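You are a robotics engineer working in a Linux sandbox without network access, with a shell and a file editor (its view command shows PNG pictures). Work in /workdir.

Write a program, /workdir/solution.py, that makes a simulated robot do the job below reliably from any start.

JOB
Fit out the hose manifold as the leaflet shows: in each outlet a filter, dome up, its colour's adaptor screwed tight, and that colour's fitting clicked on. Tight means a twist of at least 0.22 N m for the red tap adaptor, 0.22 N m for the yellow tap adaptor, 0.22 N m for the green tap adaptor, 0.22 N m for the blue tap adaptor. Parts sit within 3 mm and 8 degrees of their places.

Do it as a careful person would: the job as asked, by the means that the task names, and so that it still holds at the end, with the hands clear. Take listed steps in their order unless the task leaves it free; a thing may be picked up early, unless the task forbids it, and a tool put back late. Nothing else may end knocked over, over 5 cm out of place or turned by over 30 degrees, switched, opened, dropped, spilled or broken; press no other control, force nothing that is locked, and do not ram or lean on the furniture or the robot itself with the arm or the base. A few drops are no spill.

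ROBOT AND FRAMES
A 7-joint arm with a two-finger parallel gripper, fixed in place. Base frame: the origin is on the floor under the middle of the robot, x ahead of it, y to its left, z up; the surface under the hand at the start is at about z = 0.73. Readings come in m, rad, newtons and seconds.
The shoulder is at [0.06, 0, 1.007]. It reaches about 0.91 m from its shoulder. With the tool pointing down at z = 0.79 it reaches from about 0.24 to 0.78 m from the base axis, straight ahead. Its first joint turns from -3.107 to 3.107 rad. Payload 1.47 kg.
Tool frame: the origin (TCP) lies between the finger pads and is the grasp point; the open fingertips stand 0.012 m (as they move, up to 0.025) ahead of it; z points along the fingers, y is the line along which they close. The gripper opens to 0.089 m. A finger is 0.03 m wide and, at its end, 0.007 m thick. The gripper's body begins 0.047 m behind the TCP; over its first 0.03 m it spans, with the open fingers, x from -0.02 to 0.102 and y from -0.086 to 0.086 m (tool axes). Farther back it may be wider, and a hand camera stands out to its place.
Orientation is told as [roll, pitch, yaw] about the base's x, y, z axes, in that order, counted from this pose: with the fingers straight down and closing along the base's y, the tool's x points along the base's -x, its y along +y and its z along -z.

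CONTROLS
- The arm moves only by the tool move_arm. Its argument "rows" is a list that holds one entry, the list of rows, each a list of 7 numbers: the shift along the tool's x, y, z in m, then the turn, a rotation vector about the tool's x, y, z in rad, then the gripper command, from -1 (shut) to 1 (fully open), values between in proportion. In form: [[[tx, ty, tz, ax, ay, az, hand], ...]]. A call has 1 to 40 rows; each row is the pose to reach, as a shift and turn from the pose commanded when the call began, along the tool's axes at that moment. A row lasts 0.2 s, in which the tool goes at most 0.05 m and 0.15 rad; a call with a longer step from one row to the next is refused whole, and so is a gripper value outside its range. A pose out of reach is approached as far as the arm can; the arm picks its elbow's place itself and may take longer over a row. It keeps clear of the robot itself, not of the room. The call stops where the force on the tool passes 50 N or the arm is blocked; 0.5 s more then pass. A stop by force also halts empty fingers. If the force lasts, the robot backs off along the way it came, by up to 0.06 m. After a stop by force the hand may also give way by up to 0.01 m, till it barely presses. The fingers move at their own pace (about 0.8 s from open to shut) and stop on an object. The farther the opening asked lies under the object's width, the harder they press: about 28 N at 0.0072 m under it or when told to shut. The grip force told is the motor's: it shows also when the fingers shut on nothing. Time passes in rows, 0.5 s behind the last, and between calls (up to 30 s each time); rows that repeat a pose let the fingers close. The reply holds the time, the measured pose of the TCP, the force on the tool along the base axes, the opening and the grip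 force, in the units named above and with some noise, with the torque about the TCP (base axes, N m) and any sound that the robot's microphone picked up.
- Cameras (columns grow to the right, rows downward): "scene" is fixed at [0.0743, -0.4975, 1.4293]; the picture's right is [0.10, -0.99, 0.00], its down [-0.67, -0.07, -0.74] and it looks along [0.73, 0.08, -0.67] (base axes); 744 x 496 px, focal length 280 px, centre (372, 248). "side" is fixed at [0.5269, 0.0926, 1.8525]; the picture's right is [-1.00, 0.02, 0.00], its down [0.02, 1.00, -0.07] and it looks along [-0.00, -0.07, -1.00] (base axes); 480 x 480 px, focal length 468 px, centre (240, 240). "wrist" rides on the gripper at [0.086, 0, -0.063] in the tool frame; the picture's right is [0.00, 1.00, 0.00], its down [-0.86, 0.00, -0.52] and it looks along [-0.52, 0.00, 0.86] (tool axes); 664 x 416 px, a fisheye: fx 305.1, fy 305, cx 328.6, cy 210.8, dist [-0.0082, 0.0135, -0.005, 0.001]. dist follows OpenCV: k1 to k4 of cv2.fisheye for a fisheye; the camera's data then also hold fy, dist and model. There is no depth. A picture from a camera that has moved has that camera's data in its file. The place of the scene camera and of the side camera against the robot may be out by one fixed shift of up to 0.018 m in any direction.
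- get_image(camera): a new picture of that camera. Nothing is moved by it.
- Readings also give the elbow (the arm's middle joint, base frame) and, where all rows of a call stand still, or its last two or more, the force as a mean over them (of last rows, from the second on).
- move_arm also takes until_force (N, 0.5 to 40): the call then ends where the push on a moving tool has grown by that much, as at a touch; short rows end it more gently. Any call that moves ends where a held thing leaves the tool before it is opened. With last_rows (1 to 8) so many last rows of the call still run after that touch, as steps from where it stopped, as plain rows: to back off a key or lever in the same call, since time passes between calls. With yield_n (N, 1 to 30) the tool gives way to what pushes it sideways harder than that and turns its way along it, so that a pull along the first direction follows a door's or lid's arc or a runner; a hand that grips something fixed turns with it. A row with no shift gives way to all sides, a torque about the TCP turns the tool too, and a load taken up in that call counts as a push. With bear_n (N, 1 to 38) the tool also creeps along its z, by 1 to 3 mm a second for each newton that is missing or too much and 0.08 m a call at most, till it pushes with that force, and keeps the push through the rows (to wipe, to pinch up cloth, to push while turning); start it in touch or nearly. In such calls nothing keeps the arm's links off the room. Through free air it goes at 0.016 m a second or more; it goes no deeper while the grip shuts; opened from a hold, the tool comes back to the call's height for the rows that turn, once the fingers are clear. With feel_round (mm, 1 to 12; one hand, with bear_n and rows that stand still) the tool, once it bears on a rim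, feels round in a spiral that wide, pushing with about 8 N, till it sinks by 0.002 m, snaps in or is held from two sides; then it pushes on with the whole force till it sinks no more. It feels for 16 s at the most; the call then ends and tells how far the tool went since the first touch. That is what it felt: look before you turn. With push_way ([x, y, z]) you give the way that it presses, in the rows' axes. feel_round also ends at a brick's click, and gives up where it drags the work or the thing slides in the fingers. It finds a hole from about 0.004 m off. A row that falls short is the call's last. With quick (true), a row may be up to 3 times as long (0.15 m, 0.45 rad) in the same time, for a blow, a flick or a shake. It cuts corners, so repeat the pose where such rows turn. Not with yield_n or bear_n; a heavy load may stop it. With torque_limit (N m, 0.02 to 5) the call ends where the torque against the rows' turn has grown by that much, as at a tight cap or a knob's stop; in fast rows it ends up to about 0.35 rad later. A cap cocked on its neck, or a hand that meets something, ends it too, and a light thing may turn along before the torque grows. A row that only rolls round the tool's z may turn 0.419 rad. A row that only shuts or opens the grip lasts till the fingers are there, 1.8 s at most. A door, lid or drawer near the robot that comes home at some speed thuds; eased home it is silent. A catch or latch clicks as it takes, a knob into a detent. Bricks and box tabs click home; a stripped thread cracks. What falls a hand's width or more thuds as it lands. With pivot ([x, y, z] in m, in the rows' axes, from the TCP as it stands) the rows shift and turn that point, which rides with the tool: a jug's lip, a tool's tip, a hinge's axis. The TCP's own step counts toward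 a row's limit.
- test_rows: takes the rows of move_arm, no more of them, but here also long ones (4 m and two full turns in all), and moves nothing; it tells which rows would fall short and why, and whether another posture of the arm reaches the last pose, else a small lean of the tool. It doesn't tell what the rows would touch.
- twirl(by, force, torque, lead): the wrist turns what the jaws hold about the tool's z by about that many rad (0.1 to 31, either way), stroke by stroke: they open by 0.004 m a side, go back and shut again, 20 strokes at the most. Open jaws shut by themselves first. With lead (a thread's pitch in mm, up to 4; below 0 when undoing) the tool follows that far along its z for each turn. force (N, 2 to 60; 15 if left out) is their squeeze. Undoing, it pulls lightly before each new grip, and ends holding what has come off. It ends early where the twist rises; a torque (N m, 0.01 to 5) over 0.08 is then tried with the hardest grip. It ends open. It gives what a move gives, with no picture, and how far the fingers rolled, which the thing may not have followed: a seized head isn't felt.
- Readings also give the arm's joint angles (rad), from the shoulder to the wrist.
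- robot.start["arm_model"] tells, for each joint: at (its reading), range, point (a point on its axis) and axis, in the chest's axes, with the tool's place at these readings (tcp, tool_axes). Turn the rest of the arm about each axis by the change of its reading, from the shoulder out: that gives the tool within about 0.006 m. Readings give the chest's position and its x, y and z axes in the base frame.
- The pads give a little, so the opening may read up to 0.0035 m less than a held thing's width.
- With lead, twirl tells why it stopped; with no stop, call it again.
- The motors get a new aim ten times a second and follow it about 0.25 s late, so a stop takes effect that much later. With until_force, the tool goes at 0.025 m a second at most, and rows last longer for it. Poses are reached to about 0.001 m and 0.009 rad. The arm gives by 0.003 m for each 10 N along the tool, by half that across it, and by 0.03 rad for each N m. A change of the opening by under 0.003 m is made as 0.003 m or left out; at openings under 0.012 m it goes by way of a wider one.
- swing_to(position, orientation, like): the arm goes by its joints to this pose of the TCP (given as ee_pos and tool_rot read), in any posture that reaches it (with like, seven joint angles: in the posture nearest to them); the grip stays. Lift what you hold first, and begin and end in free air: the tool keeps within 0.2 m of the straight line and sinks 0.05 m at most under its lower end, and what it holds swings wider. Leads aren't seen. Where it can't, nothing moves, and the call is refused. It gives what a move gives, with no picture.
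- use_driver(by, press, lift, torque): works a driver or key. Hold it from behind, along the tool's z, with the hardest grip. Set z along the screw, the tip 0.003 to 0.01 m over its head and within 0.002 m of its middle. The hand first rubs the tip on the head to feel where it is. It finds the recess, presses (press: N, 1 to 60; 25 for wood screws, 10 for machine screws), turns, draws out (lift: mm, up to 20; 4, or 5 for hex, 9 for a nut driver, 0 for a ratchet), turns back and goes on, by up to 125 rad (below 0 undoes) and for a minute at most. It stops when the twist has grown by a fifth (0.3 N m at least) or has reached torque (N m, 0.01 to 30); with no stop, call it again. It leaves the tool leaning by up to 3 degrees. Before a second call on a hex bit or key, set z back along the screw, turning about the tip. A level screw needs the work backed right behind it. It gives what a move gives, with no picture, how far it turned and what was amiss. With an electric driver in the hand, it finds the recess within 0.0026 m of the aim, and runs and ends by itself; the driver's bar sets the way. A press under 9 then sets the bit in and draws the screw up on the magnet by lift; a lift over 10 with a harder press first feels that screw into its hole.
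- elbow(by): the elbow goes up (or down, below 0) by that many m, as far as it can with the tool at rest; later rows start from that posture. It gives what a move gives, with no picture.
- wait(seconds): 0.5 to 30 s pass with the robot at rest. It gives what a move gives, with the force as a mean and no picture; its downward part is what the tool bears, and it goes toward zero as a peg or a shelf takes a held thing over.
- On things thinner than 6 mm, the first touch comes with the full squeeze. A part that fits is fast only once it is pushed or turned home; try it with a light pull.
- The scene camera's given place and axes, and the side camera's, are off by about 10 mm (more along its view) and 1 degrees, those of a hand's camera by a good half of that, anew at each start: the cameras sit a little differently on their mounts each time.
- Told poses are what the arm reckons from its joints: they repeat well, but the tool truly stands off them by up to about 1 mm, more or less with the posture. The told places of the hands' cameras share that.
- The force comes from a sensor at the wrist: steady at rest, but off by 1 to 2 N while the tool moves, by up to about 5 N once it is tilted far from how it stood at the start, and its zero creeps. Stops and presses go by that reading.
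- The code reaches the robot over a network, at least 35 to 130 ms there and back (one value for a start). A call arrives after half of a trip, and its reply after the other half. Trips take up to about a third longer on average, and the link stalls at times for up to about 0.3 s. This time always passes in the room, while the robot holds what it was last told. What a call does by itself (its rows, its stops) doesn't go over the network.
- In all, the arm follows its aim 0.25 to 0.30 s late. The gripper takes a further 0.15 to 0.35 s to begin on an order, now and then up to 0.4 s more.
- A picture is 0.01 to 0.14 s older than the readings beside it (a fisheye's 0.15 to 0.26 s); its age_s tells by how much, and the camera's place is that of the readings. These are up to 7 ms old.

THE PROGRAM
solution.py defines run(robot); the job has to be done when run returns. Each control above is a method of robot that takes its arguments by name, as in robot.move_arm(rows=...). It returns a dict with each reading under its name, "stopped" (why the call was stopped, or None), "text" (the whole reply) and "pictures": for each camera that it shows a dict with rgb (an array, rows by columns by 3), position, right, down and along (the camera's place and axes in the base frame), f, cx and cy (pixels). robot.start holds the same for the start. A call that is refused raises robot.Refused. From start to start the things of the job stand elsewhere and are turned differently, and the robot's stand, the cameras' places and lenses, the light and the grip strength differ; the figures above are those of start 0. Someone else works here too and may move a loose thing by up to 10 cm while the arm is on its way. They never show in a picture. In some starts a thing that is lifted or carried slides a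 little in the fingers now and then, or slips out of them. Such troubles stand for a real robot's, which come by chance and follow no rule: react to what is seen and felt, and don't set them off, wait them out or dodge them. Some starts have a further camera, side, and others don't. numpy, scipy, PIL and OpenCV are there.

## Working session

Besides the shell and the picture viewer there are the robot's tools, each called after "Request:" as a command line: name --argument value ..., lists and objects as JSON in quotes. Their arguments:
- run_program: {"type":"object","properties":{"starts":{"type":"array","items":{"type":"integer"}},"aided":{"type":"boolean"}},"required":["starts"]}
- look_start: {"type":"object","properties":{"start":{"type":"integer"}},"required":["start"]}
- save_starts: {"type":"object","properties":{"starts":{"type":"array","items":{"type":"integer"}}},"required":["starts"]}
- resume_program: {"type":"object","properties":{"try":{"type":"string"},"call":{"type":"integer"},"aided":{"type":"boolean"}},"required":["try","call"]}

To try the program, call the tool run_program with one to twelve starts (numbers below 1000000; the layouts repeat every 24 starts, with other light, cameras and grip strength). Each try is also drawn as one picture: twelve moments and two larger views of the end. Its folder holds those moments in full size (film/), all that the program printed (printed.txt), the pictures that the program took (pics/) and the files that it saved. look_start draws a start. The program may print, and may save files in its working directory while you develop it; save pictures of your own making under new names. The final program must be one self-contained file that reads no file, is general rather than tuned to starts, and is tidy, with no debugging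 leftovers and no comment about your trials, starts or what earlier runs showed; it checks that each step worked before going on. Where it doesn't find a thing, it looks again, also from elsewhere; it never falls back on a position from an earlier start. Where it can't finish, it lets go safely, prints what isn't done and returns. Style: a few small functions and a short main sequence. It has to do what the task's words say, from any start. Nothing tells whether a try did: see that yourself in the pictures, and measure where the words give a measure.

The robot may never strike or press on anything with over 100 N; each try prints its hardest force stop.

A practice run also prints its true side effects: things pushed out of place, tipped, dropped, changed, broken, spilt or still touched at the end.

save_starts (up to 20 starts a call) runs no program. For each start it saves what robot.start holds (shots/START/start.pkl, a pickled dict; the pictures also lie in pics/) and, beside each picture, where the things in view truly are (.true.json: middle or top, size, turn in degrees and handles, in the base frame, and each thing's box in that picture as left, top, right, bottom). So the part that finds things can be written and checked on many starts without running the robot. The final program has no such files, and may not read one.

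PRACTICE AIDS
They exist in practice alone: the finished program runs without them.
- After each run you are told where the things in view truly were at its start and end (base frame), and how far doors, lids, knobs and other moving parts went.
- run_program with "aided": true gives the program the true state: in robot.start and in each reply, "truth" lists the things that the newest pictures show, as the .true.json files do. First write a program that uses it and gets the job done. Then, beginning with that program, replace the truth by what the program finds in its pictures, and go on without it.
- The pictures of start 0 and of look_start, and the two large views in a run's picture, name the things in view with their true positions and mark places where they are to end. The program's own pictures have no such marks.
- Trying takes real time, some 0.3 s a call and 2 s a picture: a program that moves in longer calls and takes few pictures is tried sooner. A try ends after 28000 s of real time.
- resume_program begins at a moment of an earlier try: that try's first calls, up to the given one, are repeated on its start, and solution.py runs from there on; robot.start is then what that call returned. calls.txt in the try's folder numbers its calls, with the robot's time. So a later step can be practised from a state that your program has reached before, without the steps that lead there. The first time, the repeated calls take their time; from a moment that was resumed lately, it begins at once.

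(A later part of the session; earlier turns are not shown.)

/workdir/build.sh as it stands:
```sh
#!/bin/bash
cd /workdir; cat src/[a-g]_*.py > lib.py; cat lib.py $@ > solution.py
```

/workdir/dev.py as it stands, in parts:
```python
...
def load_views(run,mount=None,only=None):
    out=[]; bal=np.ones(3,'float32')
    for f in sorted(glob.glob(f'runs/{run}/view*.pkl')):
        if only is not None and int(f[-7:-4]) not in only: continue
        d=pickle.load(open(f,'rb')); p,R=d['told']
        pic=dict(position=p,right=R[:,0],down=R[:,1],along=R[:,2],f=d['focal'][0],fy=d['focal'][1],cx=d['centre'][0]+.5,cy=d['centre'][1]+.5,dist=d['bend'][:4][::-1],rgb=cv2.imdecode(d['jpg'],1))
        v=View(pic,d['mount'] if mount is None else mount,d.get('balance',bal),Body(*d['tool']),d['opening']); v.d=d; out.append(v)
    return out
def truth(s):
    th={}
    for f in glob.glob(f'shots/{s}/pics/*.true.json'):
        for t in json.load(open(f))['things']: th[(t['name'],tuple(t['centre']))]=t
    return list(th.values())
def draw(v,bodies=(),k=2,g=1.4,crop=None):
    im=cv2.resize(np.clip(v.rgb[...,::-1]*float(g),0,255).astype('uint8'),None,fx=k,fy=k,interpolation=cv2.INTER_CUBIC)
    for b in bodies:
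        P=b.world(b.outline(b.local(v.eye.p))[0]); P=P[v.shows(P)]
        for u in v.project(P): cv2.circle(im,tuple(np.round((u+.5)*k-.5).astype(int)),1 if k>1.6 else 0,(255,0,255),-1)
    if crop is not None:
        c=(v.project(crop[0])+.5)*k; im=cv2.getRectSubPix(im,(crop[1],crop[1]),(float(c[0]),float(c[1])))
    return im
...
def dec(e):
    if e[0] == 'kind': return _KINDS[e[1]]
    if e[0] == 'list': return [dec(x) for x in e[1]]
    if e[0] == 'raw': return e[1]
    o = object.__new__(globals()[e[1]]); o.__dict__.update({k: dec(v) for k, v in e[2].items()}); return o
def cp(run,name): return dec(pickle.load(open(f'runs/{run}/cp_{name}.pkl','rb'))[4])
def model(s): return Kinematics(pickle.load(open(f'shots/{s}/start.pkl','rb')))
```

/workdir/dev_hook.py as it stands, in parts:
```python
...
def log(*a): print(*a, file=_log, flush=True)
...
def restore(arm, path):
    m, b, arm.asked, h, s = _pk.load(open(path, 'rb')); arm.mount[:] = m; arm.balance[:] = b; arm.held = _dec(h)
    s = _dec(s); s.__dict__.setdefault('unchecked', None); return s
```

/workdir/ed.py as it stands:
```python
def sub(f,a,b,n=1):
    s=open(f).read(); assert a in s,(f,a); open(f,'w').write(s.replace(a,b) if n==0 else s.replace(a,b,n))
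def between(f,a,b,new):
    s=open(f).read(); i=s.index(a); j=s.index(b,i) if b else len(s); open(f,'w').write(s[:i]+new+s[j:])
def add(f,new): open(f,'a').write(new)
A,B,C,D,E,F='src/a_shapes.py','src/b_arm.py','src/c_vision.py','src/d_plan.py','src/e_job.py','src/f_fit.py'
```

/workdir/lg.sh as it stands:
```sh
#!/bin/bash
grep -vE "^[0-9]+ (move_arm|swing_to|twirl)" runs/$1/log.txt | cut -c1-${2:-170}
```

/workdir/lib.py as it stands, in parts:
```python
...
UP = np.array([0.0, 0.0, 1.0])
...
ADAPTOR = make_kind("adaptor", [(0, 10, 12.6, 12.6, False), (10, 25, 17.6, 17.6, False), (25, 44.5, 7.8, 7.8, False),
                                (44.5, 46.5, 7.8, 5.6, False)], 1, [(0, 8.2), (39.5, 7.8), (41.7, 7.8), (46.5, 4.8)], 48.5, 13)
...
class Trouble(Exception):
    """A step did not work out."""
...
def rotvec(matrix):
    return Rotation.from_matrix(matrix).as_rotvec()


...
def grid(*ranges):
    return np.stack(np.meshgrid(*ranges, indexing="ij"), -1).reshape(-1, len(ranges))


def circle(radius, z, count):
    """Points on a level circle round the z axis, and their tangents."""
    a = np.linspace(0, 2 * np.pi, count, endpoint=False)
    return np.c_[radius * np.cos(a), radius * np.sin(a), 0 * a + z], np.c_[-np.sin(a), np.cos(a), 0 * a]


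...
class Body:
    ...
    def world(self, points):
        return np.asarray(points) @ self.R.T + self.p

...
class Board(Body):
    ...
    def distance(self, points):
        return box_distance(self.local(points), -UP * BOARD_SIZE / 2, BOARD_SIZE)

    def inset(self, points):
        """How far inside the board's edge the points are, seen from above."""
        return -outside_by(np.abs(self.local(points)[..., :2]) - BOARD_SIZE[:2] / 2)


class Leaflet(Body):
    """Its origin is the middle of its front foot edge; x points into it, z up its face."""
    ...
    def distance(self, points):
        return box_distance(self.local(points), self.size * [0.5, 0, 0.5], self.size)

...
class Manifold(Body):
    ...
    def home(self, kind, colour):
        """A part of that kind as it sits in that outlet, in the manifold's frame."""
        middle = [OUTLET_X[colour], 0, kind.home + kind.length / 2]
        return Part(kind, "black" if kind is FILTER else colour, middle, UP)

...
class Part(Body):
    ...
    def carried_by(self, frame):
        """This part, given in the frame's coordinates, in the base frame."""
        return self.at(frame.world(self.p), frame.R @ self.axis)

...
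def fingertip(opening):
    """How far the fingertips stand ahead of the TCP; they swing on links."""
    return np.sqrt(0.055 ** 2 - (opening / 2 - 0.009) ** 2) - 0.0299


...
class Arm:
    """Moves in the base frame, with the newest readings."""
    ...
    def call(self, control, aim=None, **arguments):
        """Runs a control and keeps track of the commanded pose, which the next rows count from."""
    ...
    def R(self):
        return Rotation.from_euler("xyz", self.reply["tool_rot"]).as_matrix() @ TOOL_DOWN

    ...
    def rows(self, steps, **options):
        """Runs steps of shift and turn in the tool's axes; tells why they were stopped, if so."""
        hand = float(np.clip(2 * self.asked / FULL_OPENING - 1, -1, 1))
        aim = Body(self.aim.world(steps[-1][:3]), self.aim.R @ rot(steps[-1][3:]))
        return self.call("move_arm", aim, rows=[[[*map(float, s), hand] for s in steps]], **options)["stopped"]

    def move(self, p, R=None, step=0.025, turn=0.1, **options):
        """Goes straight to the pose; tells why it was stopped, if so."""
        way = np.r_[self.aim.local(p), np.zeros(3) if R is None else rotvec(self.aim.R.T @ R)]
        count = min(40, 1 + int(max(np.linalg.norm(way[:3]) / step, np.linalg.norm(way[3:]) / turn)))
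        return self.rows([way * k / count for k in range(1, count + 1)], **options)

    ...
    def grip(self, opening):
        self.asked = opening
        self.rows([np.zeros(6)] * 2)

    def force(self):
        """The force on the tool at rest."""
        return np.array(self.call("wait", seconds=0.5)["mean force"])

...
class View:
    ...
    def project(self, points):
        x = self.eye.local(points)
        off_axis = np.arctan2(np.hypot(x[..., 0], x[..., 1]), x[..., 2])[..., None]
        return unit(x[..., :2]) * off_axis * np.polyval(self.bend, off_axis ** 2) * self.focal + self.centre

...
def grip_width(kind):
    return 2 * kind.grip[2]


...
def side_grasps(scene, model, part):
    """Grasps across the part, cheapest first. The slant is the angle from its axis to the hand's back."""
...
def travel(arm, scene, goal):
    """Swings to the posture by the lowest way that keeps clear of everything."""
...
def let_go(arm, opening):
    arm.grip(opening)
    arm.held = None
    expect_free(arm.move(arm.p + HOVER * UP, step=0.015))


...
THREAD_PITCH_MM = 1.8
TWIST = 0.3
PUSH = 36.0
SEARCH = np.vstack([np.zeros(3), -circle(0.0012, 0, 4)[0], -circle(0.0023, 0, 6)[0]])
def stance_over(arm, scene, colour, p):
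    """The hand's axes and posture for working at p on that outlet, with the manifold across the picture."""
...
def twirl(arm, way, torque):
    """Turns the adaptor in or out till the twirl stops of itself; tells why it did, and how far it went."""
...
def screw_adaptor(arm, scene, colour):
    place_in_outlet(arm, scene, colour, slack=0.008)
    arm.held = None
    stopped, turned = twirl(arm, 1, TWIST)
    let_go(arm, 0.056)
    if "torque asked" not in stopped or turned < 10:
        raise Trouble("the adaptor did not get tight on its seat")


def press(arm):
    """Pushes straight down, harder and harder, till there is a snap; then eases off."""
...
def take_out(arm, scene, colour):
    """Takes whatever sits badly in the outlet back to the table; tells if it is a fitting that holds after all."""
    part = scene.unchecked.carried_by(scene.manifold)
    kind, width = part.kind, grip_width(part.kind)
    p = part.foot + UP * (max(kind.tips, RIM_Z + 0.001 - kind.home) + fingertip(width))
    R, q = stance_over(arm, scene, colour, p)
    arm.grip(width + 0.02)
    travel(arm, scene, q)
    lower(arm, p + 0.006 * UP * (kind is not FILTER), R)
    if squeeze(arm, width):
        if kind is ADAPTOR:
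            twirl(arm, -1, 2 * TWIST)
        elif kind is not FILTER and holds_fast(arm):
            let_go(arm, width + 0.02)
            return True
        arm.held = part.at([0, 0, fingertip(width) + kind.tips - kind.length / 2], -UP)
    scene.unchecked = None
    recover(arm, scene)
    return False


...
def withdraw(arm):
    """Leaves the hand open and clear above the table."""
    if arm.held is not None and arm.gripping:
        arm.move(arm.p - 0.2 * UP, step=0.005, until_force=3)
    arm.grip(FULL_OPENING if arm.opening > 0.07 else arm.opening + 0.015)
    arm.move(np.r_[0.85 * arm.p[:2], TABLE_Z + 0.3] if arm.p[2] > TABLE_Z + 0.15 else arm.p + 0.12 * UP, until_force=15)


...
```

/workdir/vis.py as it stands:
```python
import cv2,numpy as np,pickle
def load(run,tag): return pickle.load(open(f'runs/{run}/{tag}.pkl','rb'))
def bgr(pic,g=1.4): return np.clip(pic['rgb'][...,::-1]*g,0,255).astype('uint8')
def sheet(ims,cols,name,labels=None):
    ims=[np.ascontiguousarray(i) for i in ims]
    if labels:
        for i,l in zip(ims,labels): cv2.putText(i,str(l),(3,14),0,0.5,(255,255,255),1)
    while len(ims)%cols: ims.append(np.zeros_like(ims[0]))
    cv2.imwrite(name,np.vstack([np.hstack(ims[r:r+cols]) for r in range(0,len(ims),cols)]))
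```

```bash
cd /workdir && ./lg.sh 017_start0 600 | tr '\n' ';' ; echo; tail -32 runs/017_start0/log.txt | cut -c1-170
```

```text
{'stopped': None, 't': 603.3, 'ee_pos': [0.5953, 0.1186, 0.829], 'tool_rot': [0.0, 0.002, -3.009], 'ft_force': [-0.3, -0.2, 0.0], 'mean force': [-0.26, -0.08, -0.05], 'wrist_torque': [0.19, 0.0, -0.02], 'gripper_width': 0.0356, 'finger_force': 27.9, 'joint angles': [0.237, 0.424, -0.021, 1.895, 0.01, 0.819, 0.079], 'elbow': [0.2239, 0.0391, 1.2519], 'chest position': [-0.0001, 0.0001, 1.0069], 'chest axes': [[1.0, 0.0, 0.0], [0.0, 1.0, 0.0], [0.0, 0.0, 1.0]]};TQ 0.004 0.003 0.06 ;TQ 0.004 0.005 0.05 ;TQ 0.004 0.009 0.25 ;TQ 0.004 0.014 0.04 ;TQ 0.004 0.018 0.03 ;TQ 0.004 0.023 0.04 ;TQ 0.004 0.025 0.07 ;TQ 0.004 0.028 0.26 ;TQ 0.004 0.031 0.37 ;TQ -0.006 0.033 -0.07 ;TQ -0.006 0.031 -0.13 ;TQ -0.006 0.026 -0.1 ;TQ -0.006 0.021 -0.24 ;TQ -0.006 0.014 -0.25 ;TQ -0.006 0.005 -0.09 ;TQ -0.006 0.004 -0.09 ;TQ -0.006 -0.004 -0.24 ;TQ -0.006 -0.009 -0.01 ;TQ -0.006 -0.015 0.0 ;TQ -0.006 -0.023 -0.03 ;TQ -0.006 -0.03 -0.05 ;TQ -0.006 -0.037 -0.03 ;TQ -0.006 -0.039 0.15 ;TQ -0.006 -0.045 0.06 ;TQ -0.006 -0.052 -0.03 ;twirl 16.057 None;twirl 19.198999999999998 it has come off its thread and is still held;held yellow adaptor [0.     0.     0.0142] [ 0. -0. -1.] | 1.65 [0.0006 0.1417 0.456 ] 0.00 | 1.63 [-0.2264  0.1356  0.666 ] 0.00 0;held yellow adaptor [0.     0.0001 0.0146] [ 0.0001 -0.0004 -1.    ] | 1.60 [-0.0004  0.3019 -0.4661] 0.00 | 1.61 [-0.3365  0.2801 -0.1884] 0.00 1;put 0.0009814417158148236;False;False;
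held yellow adaptor [0.     0.     0.0142] [ 0. -0. -1.] | 1.65 [0.0006 0.1417 0.456 ] 0.00 | 1.63 [-0.2264  0.1356  0.666 ] 0.00 0
46 swing_to   t 750.1 [0.5752 0.1845 0.9226] w 0.0356 F [ 0.  -0.5 -0.4] g 27.7  
47 swing_to   t 756.7 [0.4084 0.1616 0.8583] w 0.0356 F [ 0.  -0.4 -0.5] g 28.2  
48 swing_to   t 757.7 [0.4197 0.1662 0.8275] w 0.0356 F [ 0.2 -0.4 -0.3] g 27.9  
held yellow adaptor [0.     0.0001 0.0146] [ 0.0001 -0.0004 -1.    ] | 1.60 [-0.0004  0.3019 -0.4661] 0.00 | 1.61 [-0.3365  0.2801 -0.1884] 0.00 1
51 move_arm 1  t 761.9 [0.4195 0.1661 0.8283] w 0.0356 F [ 0.  -0.5 -0.2] g 27.5  
52 move_arm 11 {'until_force': 5} t 765.0 [0.4194 0.1665 0.7748] w 0.0356 F [ 0.1 -0.5 -0.4] g 27.9  
53 move_arm 14 {'until_force': 3} t 767.7 [0.4192 0.1663 0.7684] w 0.0356 F [ 0.1 -0.6  0.6] g 28.1 stopped in row 10: the force on the tool changed by as much  
put 0.0009814417158148236
54 move_arm 2  t 769.2 [0.4192 0.1663 0.7684] w 0.0564 F [ 0.2 -0.5 -0.2] g 0.0  
55 move_arm 5  t 771.0 [0.4193 0.1658 0.8285] w 0.0564 F [ 0.1 -0.5 -0.1] g 0.1  
56 move_arm 2  t 772.6 [0.4193 0.1659 0.8284] w 0.0889 F [ 0.1 -0.5 -0.2] g 0.1  
57 swing_to   t 776.3 [0.552 0.211 0.946] w 0.0889 F [ 0.2  0.3 -0.2] g 0.0  
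60 swing_to   t 780.3 [0.5822 0.232  0.9481] w 0.0889 F [-0.1 -0.4 -0.1] g 0.1  
63 swing_to   t 785.7 [0.5874 0.2168 0.9488] w 0.0889 F [ 0.4 -0.4 -0.3] g 0.0  
False
66 move_arm 2  t 789.4 [0.5875 0.2167 0.9488] w 0.0343 F [ 0.4 -0.4 -0.4] g 0.1  
67 swing_to   t 791.8 [0.5867 0.1878 0.8691] w 0.0343 F [ 0.2 -0.7 -0.3] g 0.1  
68 move_arm 1  t 792.6 [0.5868 0.1882 0.8699] w 0.0343 F [ 0.1 -0.7 -0.2] g 0.0  
69 move_arm 8 {'until_force': 5} t 794.9 [0.5872 0.1881 0.8343] w 0.0343 F [ 0.1 -0.5 -0.2] g 0.1  
70 move_arm 14 {'until_force': 3} t 798.6 [0.5872 0.1883 0.8233] w 0.0348 F [ 0.1 -0.4  0.4] g 0.8 stopped in row 14: the force on the tool changed by as much  
71 move_arm 2  t 800.3 [0.5876 0.1884 0.8253] w 0.0109 F [ 1.1 -0.4  2.7] g 9.3  
72 move_arm 14 {'until_force': 10} t 801.3 [0.5869 0.1877 0.8355] w 0.0068 F [ 0.  -0.6 -0.5] g 0.1 stopped in row 3: the held thing left the tool; the commande 
73 move_arm 2  t 802.8 [0.5869 0.1876 0.8353] w 0.0187 F [ 0.2 -0.5 -0.5] g 0.0  
74 move_arm 12 {'until_force': 10} t 805.9 [0.5874 0.1883 0.8922] w 0.0187 F [ 0.2 -0.5 -0.5] g 0.1  
75 move_arm 2  t 808.0 [0.5876 0.1883 0.8924] w 0.0889 F [ 0.1 -0.6 -0.4] g 0.0  
76 swing_to   t 809.5 [0.5526 0.2113 0.9462] w 0.0889 F [ 0.4  0.1 -0.1] g 0.0  
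79 swing_to   t 813.4 [0.5823 0.2315 0.9485] w 0.0889 F [-0.3 -0.3  0. ] g 0.1  
82 swing_to   t 818.7 [0.5889 0.2161 0.9489] w 0.0889 F [ 0.4 -0.4 -0.5] g 0.1  
False
85 move_arm 2  t 821.7 [0.5889 0.2161 0.9489] w 0.0889 F [ 0.3 -0.4 -0.5] g 0.2  
86 move_arm 5 {'until_force': 15} t 827.4 [0.5    0.184  1.0303] w 0.0889 F [ 0.5 -0.5 -0.3] g 0.0  
```

```bash
cd /workdir && cat > exp7.py <<'EOF'

def run(robot):
    arm=Arm(robot); scene=restore(arm,'/workdir/runs/016_start0/cp_adaptoryellow.pkl')
    def tq():
        t=[]
        for _ in range(5): arm.force(); t.append(arm.reply['wrist_torque'][2])
        return np.round(np.mean(t),2),np.round(np.std(t),2)
    for colour,seq in (('yellow',[0.005]*10+[0.02]*10+[0.05]*6),('red',[-0.003]*14)):
        part=scene.manifold.home(ADAPTOR,colour).carried_by(scene.manifold); w=grip_width(ADAPTOR)
        p=part.foot+UP*(ADAPTOR.tips+fingertip(w)); R,q=stance_over(arm,scene,colour,p)
        arm.grip(w+0.02); travel(arm,scene,q); arm.move(p,R,step=0.005,until_force=5); log('TQ open',*tq()); arm.grip(0.0); log('TQ shut',*tq())
        R0=arm.R
        for d in seq:
            arm.rows([[0,0,0,0,0,d]]*2); t=arm.reply['wrist_torque'][2]; log('TQ',round(rotvec(R0.T@arm.R)[2],3),t,*tq(),arm.heard)
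        let_go(arm,w+0.02)
    withdraw(arm)
EOF
./build.sh dev_hook.py exp7.py
```

```text
(no output)
```

Request:
resume_program --try "016_start0" --call 244

```text
start 0: the program ran to its end; ended at 919 s after 274 calls; force stops 0; side effects: none; picture: runs/018_start0/film.png
truly, at the start (base frame, m): hose manifold middle [0.583, 0.274, 0.771], turned 96.0 degrees; filter washer middle [0.748, 0.1, 0.749], turned 78.0 degrees; filter washer middle [0.714, -0.26, 0.749], turned 167.0 degrees; filter washer middle [0.472, 0.029, 0.749], turned -48.0 degrees; filter washer middle [0.475, -0.149, 0.749], turned -144.0 degrees; red tap adaptor middle [0.536, -0.259, 0.76], turned -165.0 degrees; red hose coupler middle [0.713, -0.051, 0.758], turned -164.0 degrees; yellow tap adaptor middle [0.639, -0.008, 0.76], turned 117.0 degrees; yellow drip reducer middle [0.683, -0.421, 0.758], turned -157.0 degrees; green tap adaptor middle [0.707, -0.211, 0.76], turned 174.0 degrees; green end stop middle [0.682, 0.351, 0.758], turned 119.0 degrees; blue tap adaptor middle [0.748, -0.106, 0.76], turned 119.0 degrees; blue hose coupler middle [0.743, -0.371, 0.758], turned -144.0 degrees; hose manifold board middle [0.619, -0.034, 0.736], turned -89.0 degrees
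truly, at the end (base frame, m): hose manifold middle [0.582, 0.222, 0.771], turned 97.0 degrees; filter washer middle [0.748, 0.1, 0.749], turned 78.0 degrees; filter washer middle [0.714, -0.26, 0.749], turned 167.0 degrees; red tap adaptor middle [0.594, 0.119, 0.814], turned -88.0 degrees; red hose coupler middle [0.713, -0.052, 0.758], turned -164.0 degrees; yellow tap adaptor middle [0.586, 0.189, 0.814], turned -100.0 degrees; yellow drip reducer middle [0.683, -0.421, 0.758], turned -157.0 degrees; green tap adaptor middle [0.707, -0.211, 0.76], turned 174.0 degrees; green end stop middle [0.683, 0.351, 0.758], turned 119.0 degrees; blue tap adaptor middle [0.748, -0.106, 0.76], turned 119.0 degrees; blue hose coupler middle [0.743, -0.371, 0.758], turned -144.0 degrees; hose manifold board middle [0.619, -0.034, 0.736], turned -89.0 degrees
```

```bash
cd /workdir && ./lg.sh 018_start0 600 | cut -c4- | tr '\n' ';' 
```

```text
open 0.02 0.0;shut 0.01 0.03;0.004 0.05 0.1 0.1 ;0.009 0.39 0.09 0.09 ;0.014 0.14 0.14 0.08 ;0.019 0.41 0.08 0.14 ;0.023 0.31 0.02 0.11 ;0.026 0.12 0.17 0.14 ;0.031 0.39 0.12 0.07 ;0.037 0.13 0.15 0.1 ;0.042 0.04 0.02 0.06 ;0.049 0.2 0.14 0.16 ;0.063 0.48 0.03 0.07 ;0.084 0.32 0.1 0.19 ;0.105 0.47 0.09 0.13 ;0.121 0.51 0.05 0.13 ;0.143 0.56 0.18 0.1 ;0.162 0.48 -0.02 0.08 ;0.183 0.57 0.09 0.1 ;0.204 0.3 0.12 0.17 ;0.223 0.5 0.09 0.18 ;0.243 0.38 0.01 0.07 ;0.293 0.45 0.08 0.19 ;0.34 0.32 0.19 0.06 ;0.398 0.43 0.03 0.14 ;0.442 0.47 0.11 0.09 ;0.491 0.58 0.15 0.15 ;0.541 0.42 0.08 0.11 ;open 0.02 0.0;shut 0.07 0.01;0.0 0.09 0.06 0.02 ;0.0 0.03 0.04 0.03 ;-0.006 -0.06 -0.06 0.1 ;-0.011 0.14 -0.01 0.05 ;-0.011 0.19 0.09 0.09 ;-0.016 -0.13 0.1 0.06 ;-0.023 -0.01 0.1 0.12 ;-0.023 0.09 0.07 0.07 ;-0.023 0.02 0.03 0.06 ;-0.025 -0.04 0.1 0.09 ;-0.028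 0.16 0.1 0.06 ;-0.033 -0.25 0.05 0.06 ;-0.037 0.04 0.13 0.03 ;-0.039 0.05 0.03 0.02 ;
```

```bash
cd /workdir && grep -n twirl runs/016_start0/calls.txt; cat > exp7.py <<'EOF'

def run(robot):
    arm=Arm(robot); arm.asked=0.053
    def ang():
        r=robot.get_image(camera='wrist'); t=r.get('truth') or arm.call('wait',seconds=0.5)['truth']
        t=t['things'] if isinstance(t,dict) else t
        return [{k:v for k,v in x.items() if 'turn' in k or 'yaw' in k} for x in t if x['name']=='yellow tap adaptor' or x['name']=='hose manifold']
    log('TQ',ang())
    for tq in (0.05,0.1,0.15,0.2,0.25,0.3,0.3,0.35,0.4,0.45,0.5,0.6,0.8,1.5):
        r=arm.call('twirl',by=3,force=20,torque=tq,lead=1.8); log('TQ',tq,r['fingers rolled'],r['stopped'],arm.heard,ang())
    log(r['text'])
EOF
./build.sh dev_hook.py exp7.py
```

```text
174:174 357.7 s twirl
175:175 381.5 s twirl
233:233 557.2 s twirl
234:234 581.2 s twirl
```

Request:
resume_program --try "016_start0" --call 233 --aided true

```text
start 0: the program ran to its end; ended at 788 s after 29 calls; force stops 0; side effects: none; picture: runs/019_start0/film.png
truly, at the start (base frame, m): hose manifold middle [0.583, 0.274, 0.771], turned 96.0 degrees; filter washer middle [0.748, 0.1, 0.749], turned 78.0 degrees; filter washer middle [0.714, -0.26, 0.749], turned 167.0 degrees; filter washer middle [0.472, 0.029, 0.749], turned -48.0 degrees; filter washer middle [0.475, -0.149, 0.749], turned -144.0 degrees; red tap adaptor middle [0.536, -0.259, 0.76], turned -165.0 degrees; red hose coupler middle [0.713, -0.051, 0.758], turned -164.0 degrees; yellow tap adaptor middle [0.639, -0.008, 0.76], turned 117.0 degrees; yellow drip reducer middle [0.683, -0.421, 0.758], turned -157.0 degrees; green tap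 adaptor middle [0.707, -0.211, 0.76], turned 174.0 degrees; green end stop middle [0.682, 0.351, 0.758], turned 119.0 degrees; blue tap adaptor middle [0.748, -0.106, 0.76], turned 119.0 degrees; blue hose coupler middle [0.743, -0.371, 0.758], turned -144.0 degrees; hose manifold board middle [0.619, -0.034, 0.736], turned -89.0 degrees
truly, at the end (base frame, m): hose manifold middle [0.577, 0.225, 0.771], turned 90.0 degrees; filter washer middle [0.748, 0.1, 0.749], turned 78.0 degrees; filter washer middle [0.714, -0.26, 0.749], turned 167.0 degrees; filter washer middle [0.578, 0.122, 0.795], turned -54.0 degrees; filter washer middle [0.578, 0.192, 0.795], turned -126.0 degrees; red tap adaptor middle [0.578, 0.122, 0.814], turned -95.0 degrees; red hose coupler middle [0.713, -0.052, 0.758], turned -164.0 degrees; yellow tap adaptor middle [0.577, 0.192, 0.814], turned -115.0 degrees; yellow drip reducer middle [0.683, -0.421, 0.758], turned -157.0 degrees; green tap adaptor middle [0.707, -0.211, 0.76], turned 174.0 degrees; green end stop middle [0.683, 0.351, 0.758], turned 119.0 degrees; blue tap adaptor middle [0.748, -0.106, 0.76], turned 119.0 degrees; blue hose coupler middle [0.743, -0.371, 0.758], turned -144.0 degrees; hose manifold board middle [0.619, -0.034, 0.736], turned -89.0 degrees; hose manifold leaflet middle [0.907, -0.046, 0.863], turned -89.0 degrees
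```

```bash
cd /workdir && ./lg.sh 019_start0 600 | cut -c1-300; cat runs/019_start0/printed.txt | tail -5
```

```text
TQ [{'yaw': 97.0}, {'yaw': -24.0}]
TQ 0.05 0.541 the twist at the wrist rose to the torque asked for  [{'yaw': 97.0}, {'yaw': -72.0}]
TQ 0.1 0.017 the twist at the wrist rose to the torque asked for  [{'yaw': 97.0}, {'yaw': -77.0}]
TQ 0.15 0.017 the twist at the wrist rose to the torque asked for  [{'yaw': 97.0}, {'yaw': -79.0}]
TQ 0.2 0.017 the twist at the wrist rose to the torque asked for  [{'yaw': 97.0}, {'yaw': -84.0}]
TQ 0.25 0.017 the twist at the wrist rose to the torque asked for  [{'yaw': 97.0}, {'yaw': -89.0}]
TQ 0.3 0.017 the twist at the wrist rose to the torque asked for  [{'yaw': 97.0}, {'yaw': -94.0}]
TQ 0.3 0.0 the twist at the wrist rose to the torque asked for  [{'yaw': 97.0}, {'yaw': -95.0}]
TQ 0.35 0.017 the twist at the wrist rose to the torque asked for  [{'yaw': 97.0}, {'yaw': -99.0}]
TQ 0.4 0.0 the twist at the wrist rose to the torque asked for  [{'yaw': 97.0}, {'yaw': -100.0}]
TQ 0.45 0.017 the twist at the wrist rose to the torque asked for  [{'yaw': 97.0}, {'yaw': -101.0}]
TQ 0.5 0.017 the twist at the wrist rose to the torque asked for  [{'yaw': 97.0}, {'yaw': -101.0}]
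TQ 0.6 0.0 the twist at the wrist rose to the torque asked for  [{'yaw': 97.0}, {'yaw': -101.0}]
TQ 0.8 2.81 the twist at the wrist rose to the torque asked for  [{'yaw': 93.0}, {'yaw': -108.0}]
TQ 1.5 3.002 None  [{'yaw': 90.0}, {'yaw': -115.0}]
t: 787.3
ee_pos: [0.5801, 0.1928, 0.8375]
tool_rot: [0.031, -0.026, 0.801]
ft_force: [0.0, -0.3, -0.1]
mean force: [-0.6, -0.7, -0.32]
wrist_torque: [0.04, 0.0, 0.0]
gripper_width: 0.0525
finger_force: 0.1
joint angles: [1.189, 0.696, -1.011, 1.827, 0.74, 1.028, 2.208]
elbow: [0.1791, 0.1781, 1.2139]
chest position: [-0.0001, 0.0001, 1.0069]
chest axes: [[1.0, 0.0, 0.0], [0.0, 1.0, 0.0], [0.0, 0.0, 1.0]]
fingers rolled: 3.002
strokes: 3
```

```bash
cd /workdir && cat > e.py <<'EOF'
from ed import *
sub(F,'TWIST = 0.3\n','TWIST, FINAL_TWIST = 0.3, 0.45\n')
sub(F,'''    let_go(arm, 0.056)
    if "torque asked" not in stopped or turned < 10:
        raise Trouble("the adaptor did not get tight on its seat")
''','''    if "torque asked" not in stopped or turned < 10:
        raise Trouble("the adaptor did not get tight on its seat")
    log('final', arm.call("twirl", by=0.4, force=20, torque=FINAL_TWIST, lead=THREAD_PITCH_MM)['fingers rolled'], arm.reply['stopped'], arm.heard)
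    let_go(arm, 0.056)
''')
sub(F,'twirl(arm, -1, 2 * TWIST)','twirl(arm, -1, 1.5 * FINAL_TWIST)')
EOF
python e.py; ./build.sh dev_hook.py
cat > t9.py <<'EOF'
from dev import *
ims=[]
for s in range(24):
    f=sorted(glob.glob(f'shots/{s}/pics/*scene.png'))[0]
    im=cv2.imread(f); ims.append(cv2.resize(np.clip(im[90:330,130:614]*1.3,0,255).astype('uint8'),None,fx=1.0,fy=1.0))
sheet(ims,4,'v/a.png',range(24))
for s in range(24):
    T=truth(s); far=sorted([(round(np.hypot(*t['centre'][:2]),2),t['name'][:9],t['centre']) for t in T if 'manifold' not in t['name']])[-1:]
    out=[(t['name'][:12],t['centre']) for t in T if 'manifold' not in t['name'] and t['centre'][2]<0.7485 or t['centre'][2]>0.768 and 'manifold' not in t['name']]
    print(s,len(T),far,out)
EOF
python t9.py
```

```text
0 14 [(np.float64(0.83), 'blue hose', [0.743, -0.371, 0.758])] []
1 14 [(np.float64(0.87), 'filter wa', [0.813, 0.313, 0.737])] [('filter washe', [0.813, 0.313, 0.737])]
2 14 [(np.float64(0.84), 'filter wa', [0.778, 0.314, 0.749])] []
3 14 [(np.float64(0.84), 'green tap', [0.762, -0.361, 0.76])] []
4 13 [(np.float64(0.81), 'red hose ', [0.755, 0.3, 0.758])] []
5 14 [(np.float64(0.82), 'yellow dr', [0.726, -0.388, 0.758])] []
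6 13 [(np.float64(0.91), 'green end', [0.723, 0.548, 0.758])] [('red tap adap', [0.808, -0.199, 0.748])]
7 14 [(np.float64(0.86), 'red hose ', [0.721, 0.462, 0.758])] []
8 13 [(np.float64(0.85), 'blue tap ', [0.729, 0.446, 0.76])] []
9 13 [(np.float64(0.84), 'yellow dr', [0.736, -0.396, 0.758])] []
10 14 [(np.float64(0.85), 'yellow dr', [0.778, -0.342, 0.758])] []
11 14 [(np.float64(0.87), 'filter wa', [0.809, -0.319, 0.737])] [('filter washe', [0.809, -0.319, 0.737])]
12 14 [(np.float64(0.86), 'filter wa', [0.787, -0.349, 0.744])] [('filter washe', [0.787, -0.349, 0.744])]
13 13 [(np.float64(0.83), 'blue hose', [0.76, -0.338, 0.752])] []
14 14 [(np.float64(0.88), 'red tap a', [0.837, -0.256, 0.747])] [('red tap adap', [0.837, -0.256, 0.747])]
15 14 [(np.float64(0.84), 'blue tap ', [0.752, 0.369, 0.76])] []
16 14 [(np.float64(0.87), 'green end', [0.777, 0.382, 0.758])] []
17 14 [(np.float64(0.84), 'yellow dr', [0.793, -0.262, 0.758])] []
18 13 [(np.float64(0.84), 'red hose ', [0.733, 0.4, 0.758])] []
19 14 [(np.float64(0.8), 'red hose ', [0.747, 0.295, 0.758])] []
20 14 [(np.float64(0.9), 'green end', [0.831, 0.34, 0.746])] [('green end st', [0.831, 0.34, 0.746])]
21 13 [(np.float64(0.8), 'filter wa', [0.658, 0.451, 0.749])] []
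22 14 [(np.float64(0.86), 'blue tap ', [0.717, 0.472, 0.76])] []
23 14 [(np.float64(0.83), 'yellow dr', [0.73, -0.386, 0.758])] []
```

View /workdir/v/a.png

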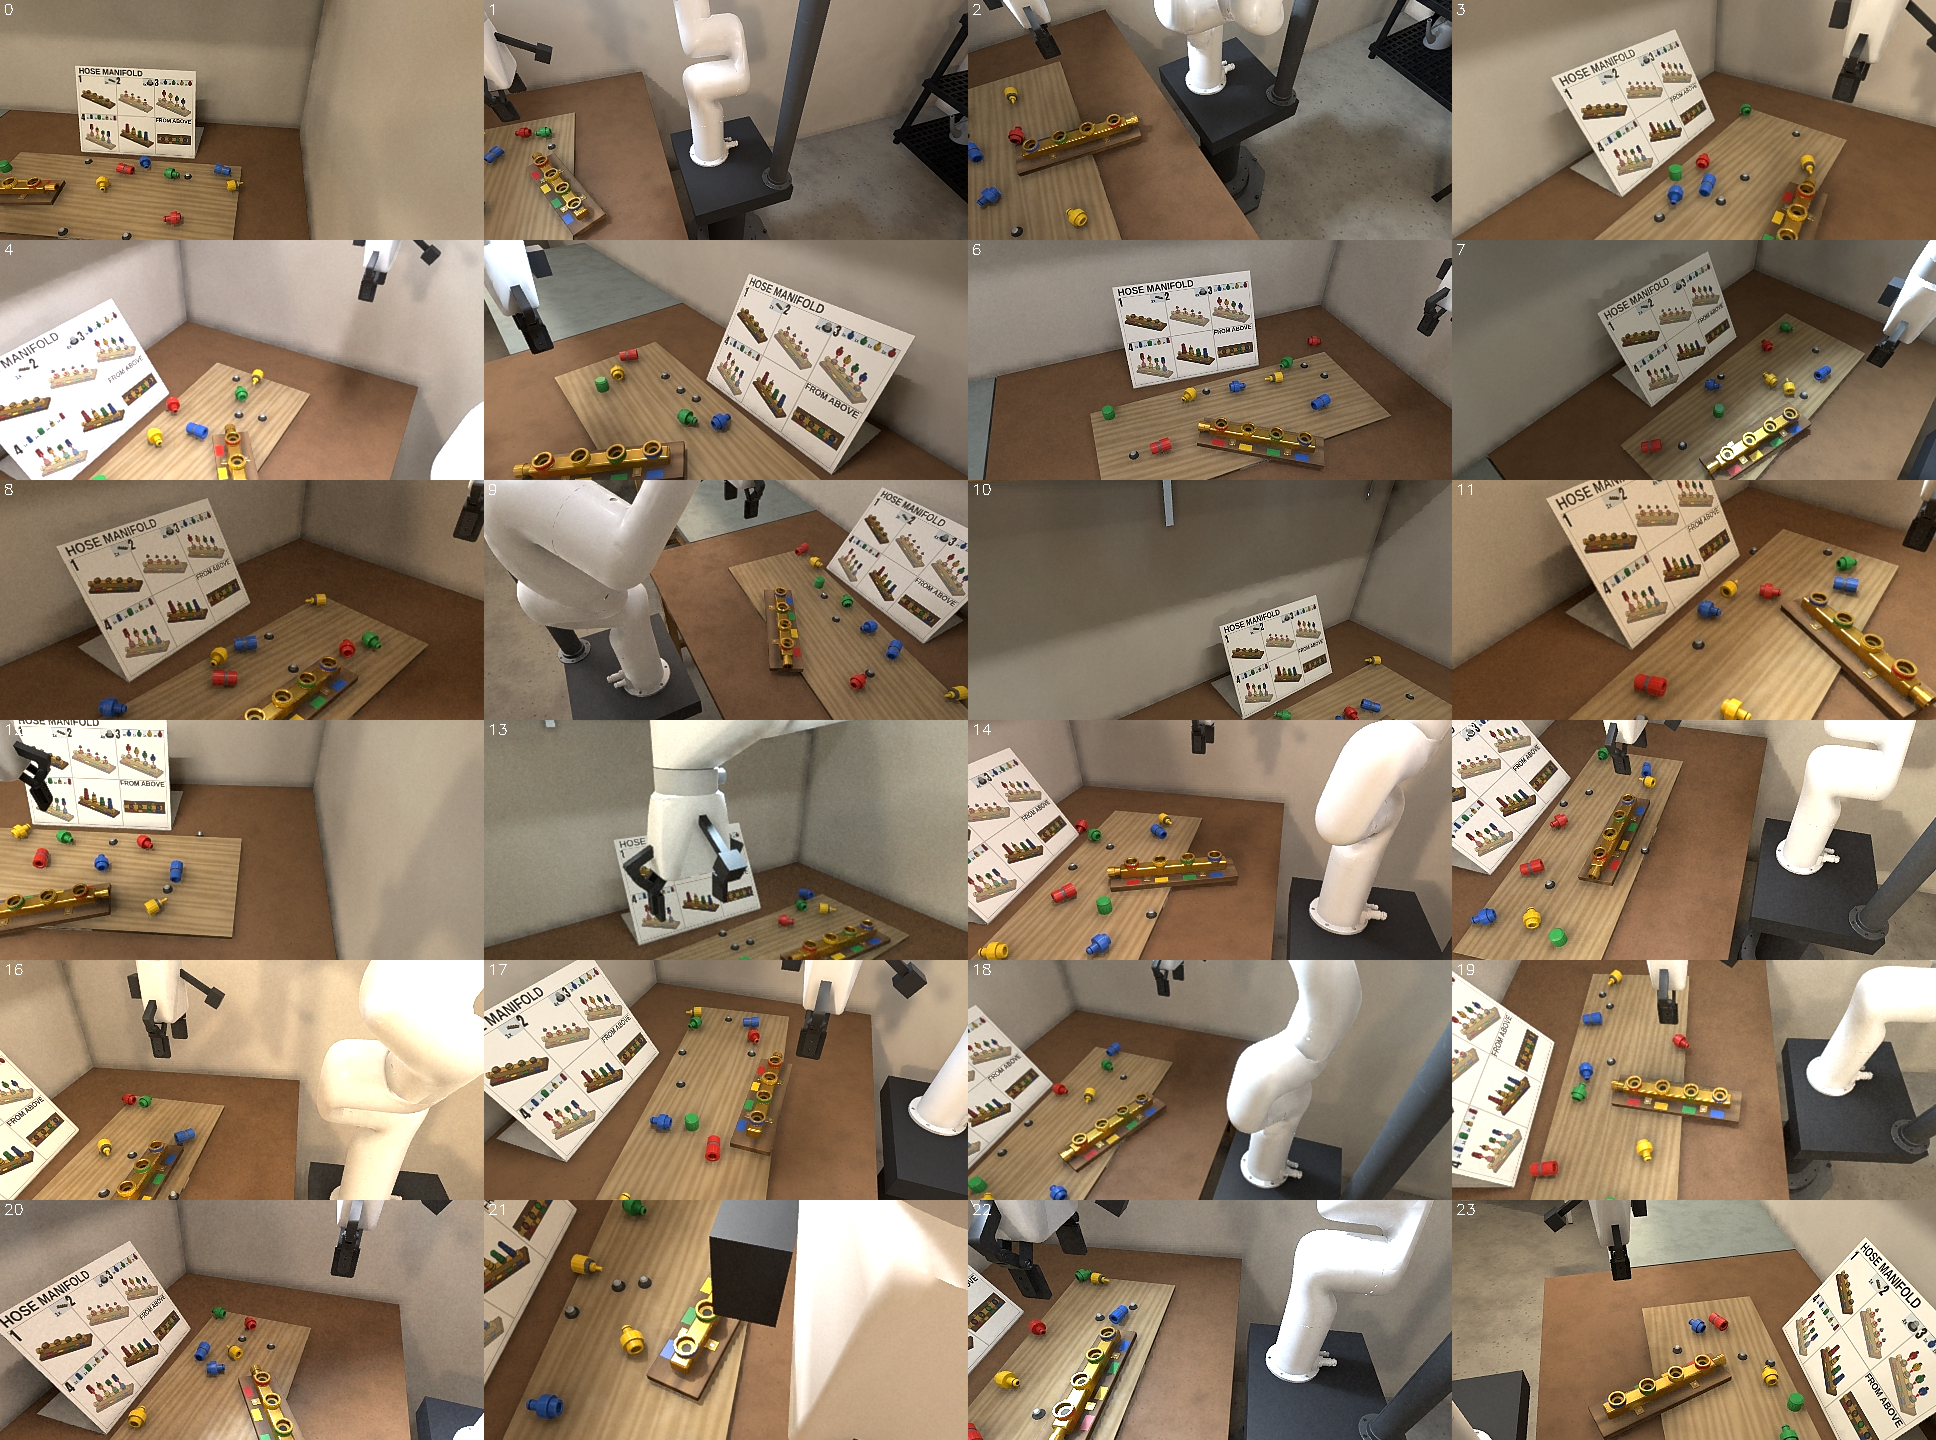

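```bash
cd /workdir && cat > t9.py <<'EOF'
from dev import *
import lib
sc=cp('007_start14','seen'); M=model(14)
sc.parts=[p for p in sc.parts if p is not None]
part=[p for p in sc.parts if p.colour=='red' and p.kind is ADAPTOR][0]
print(part.p,part.axis,sc.leaflet.p,sc.leaflet.R[:,1],sc.leaflet.size,sc.board.p,sc.board.inset(part.p), sc.leaflet.distance(part.p))
print([(str(p),p.p.round(3)) for p in sc.parts if np.linalg.norm(p.p-part.p)<0.12])
def n(): 
    o=side_grasps(sc,M,part); return len(o),[(round(c,2),round(np.degrees(s)),g.R[:,2].round(2)) for c,s,g in o[:3]]
print('all',n())
keep=sc.parts; sc.parts=[part]; print('no neighbours',n())
L=sc.leaflet; sc.leaflet=Leaflet(L.p+[1,0,0],L.R,0.42); print('no leaflet either',n()); sc.parts=keep; print('no leaflet',n())
for d in (0.005,0.01,0.02):
    sc.leaflet=Leaflet(L.p+[d,0,0],L.R,0.42); print(d,n())
sc.leaflet=L
for a,b,_,seen in pickle.load(open(f'runs/007_start14/rec.pkl','rb')):
    seen=dec(seen)
    if seen is not None and np.linalg.norm(seen.p-part.p)<0.01:
        vs=load_views('007_start14',only=range(a,b))
        ims=[]
        for v in vs:
            im=draw(v,[part],k=1.3,g=1.0)
            for u in v.project(L.world(grid([0],np.linspace(-.5,.5,60)*L.size[1],[0,0.03]))): cv2.circle(im,tuple((u*1.3).astype(int)),2,(255,0,0),-1)
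            ims.append(im)
        sheet(ims,2,'v/a.png')
EOF
python t9.py
```

```text
[ 0.8371 -0.2578  0.7466] [ 0.0104  0.9018 -0.4319] [ 0.8276 -0.0249  0.73  ] [-0.0319  0.9995  0.    ] [0.15 0.42 0.3 ] [ 0.62   -0.0189  0.742 ] -0.05222972044390664 0.023515223200152056
[('green adaptor', array([ 0.761, -0.203,  0.759])), ('red adaptor', array([ 0.837, -0.258,  0.747]))]
all (0, [])
no neighbours (0, [])
no leaflet either (3, [(np.float64(1.72), -90, array([ 0.34, -0.41, -0.85])), (np.float64(1.72), 90, array([ 0.34, -0.41, -0.85])), (np.float64(1.76), -75, array([ 0.32, -0.63, -0.71]))])
no leaflet (3, [(np.float64(1.72), -90, array([ 0.34, -0.41, -0.85])), (np.float64(1.72), 90, array([ 0.34, -0.41, -0.85])), (np.float64(1.77), -75, array([ 0.32, -0.63, -0.71]))])
0.005 (0, [])
0.01 (0, [])
0.02 (0, [])
```

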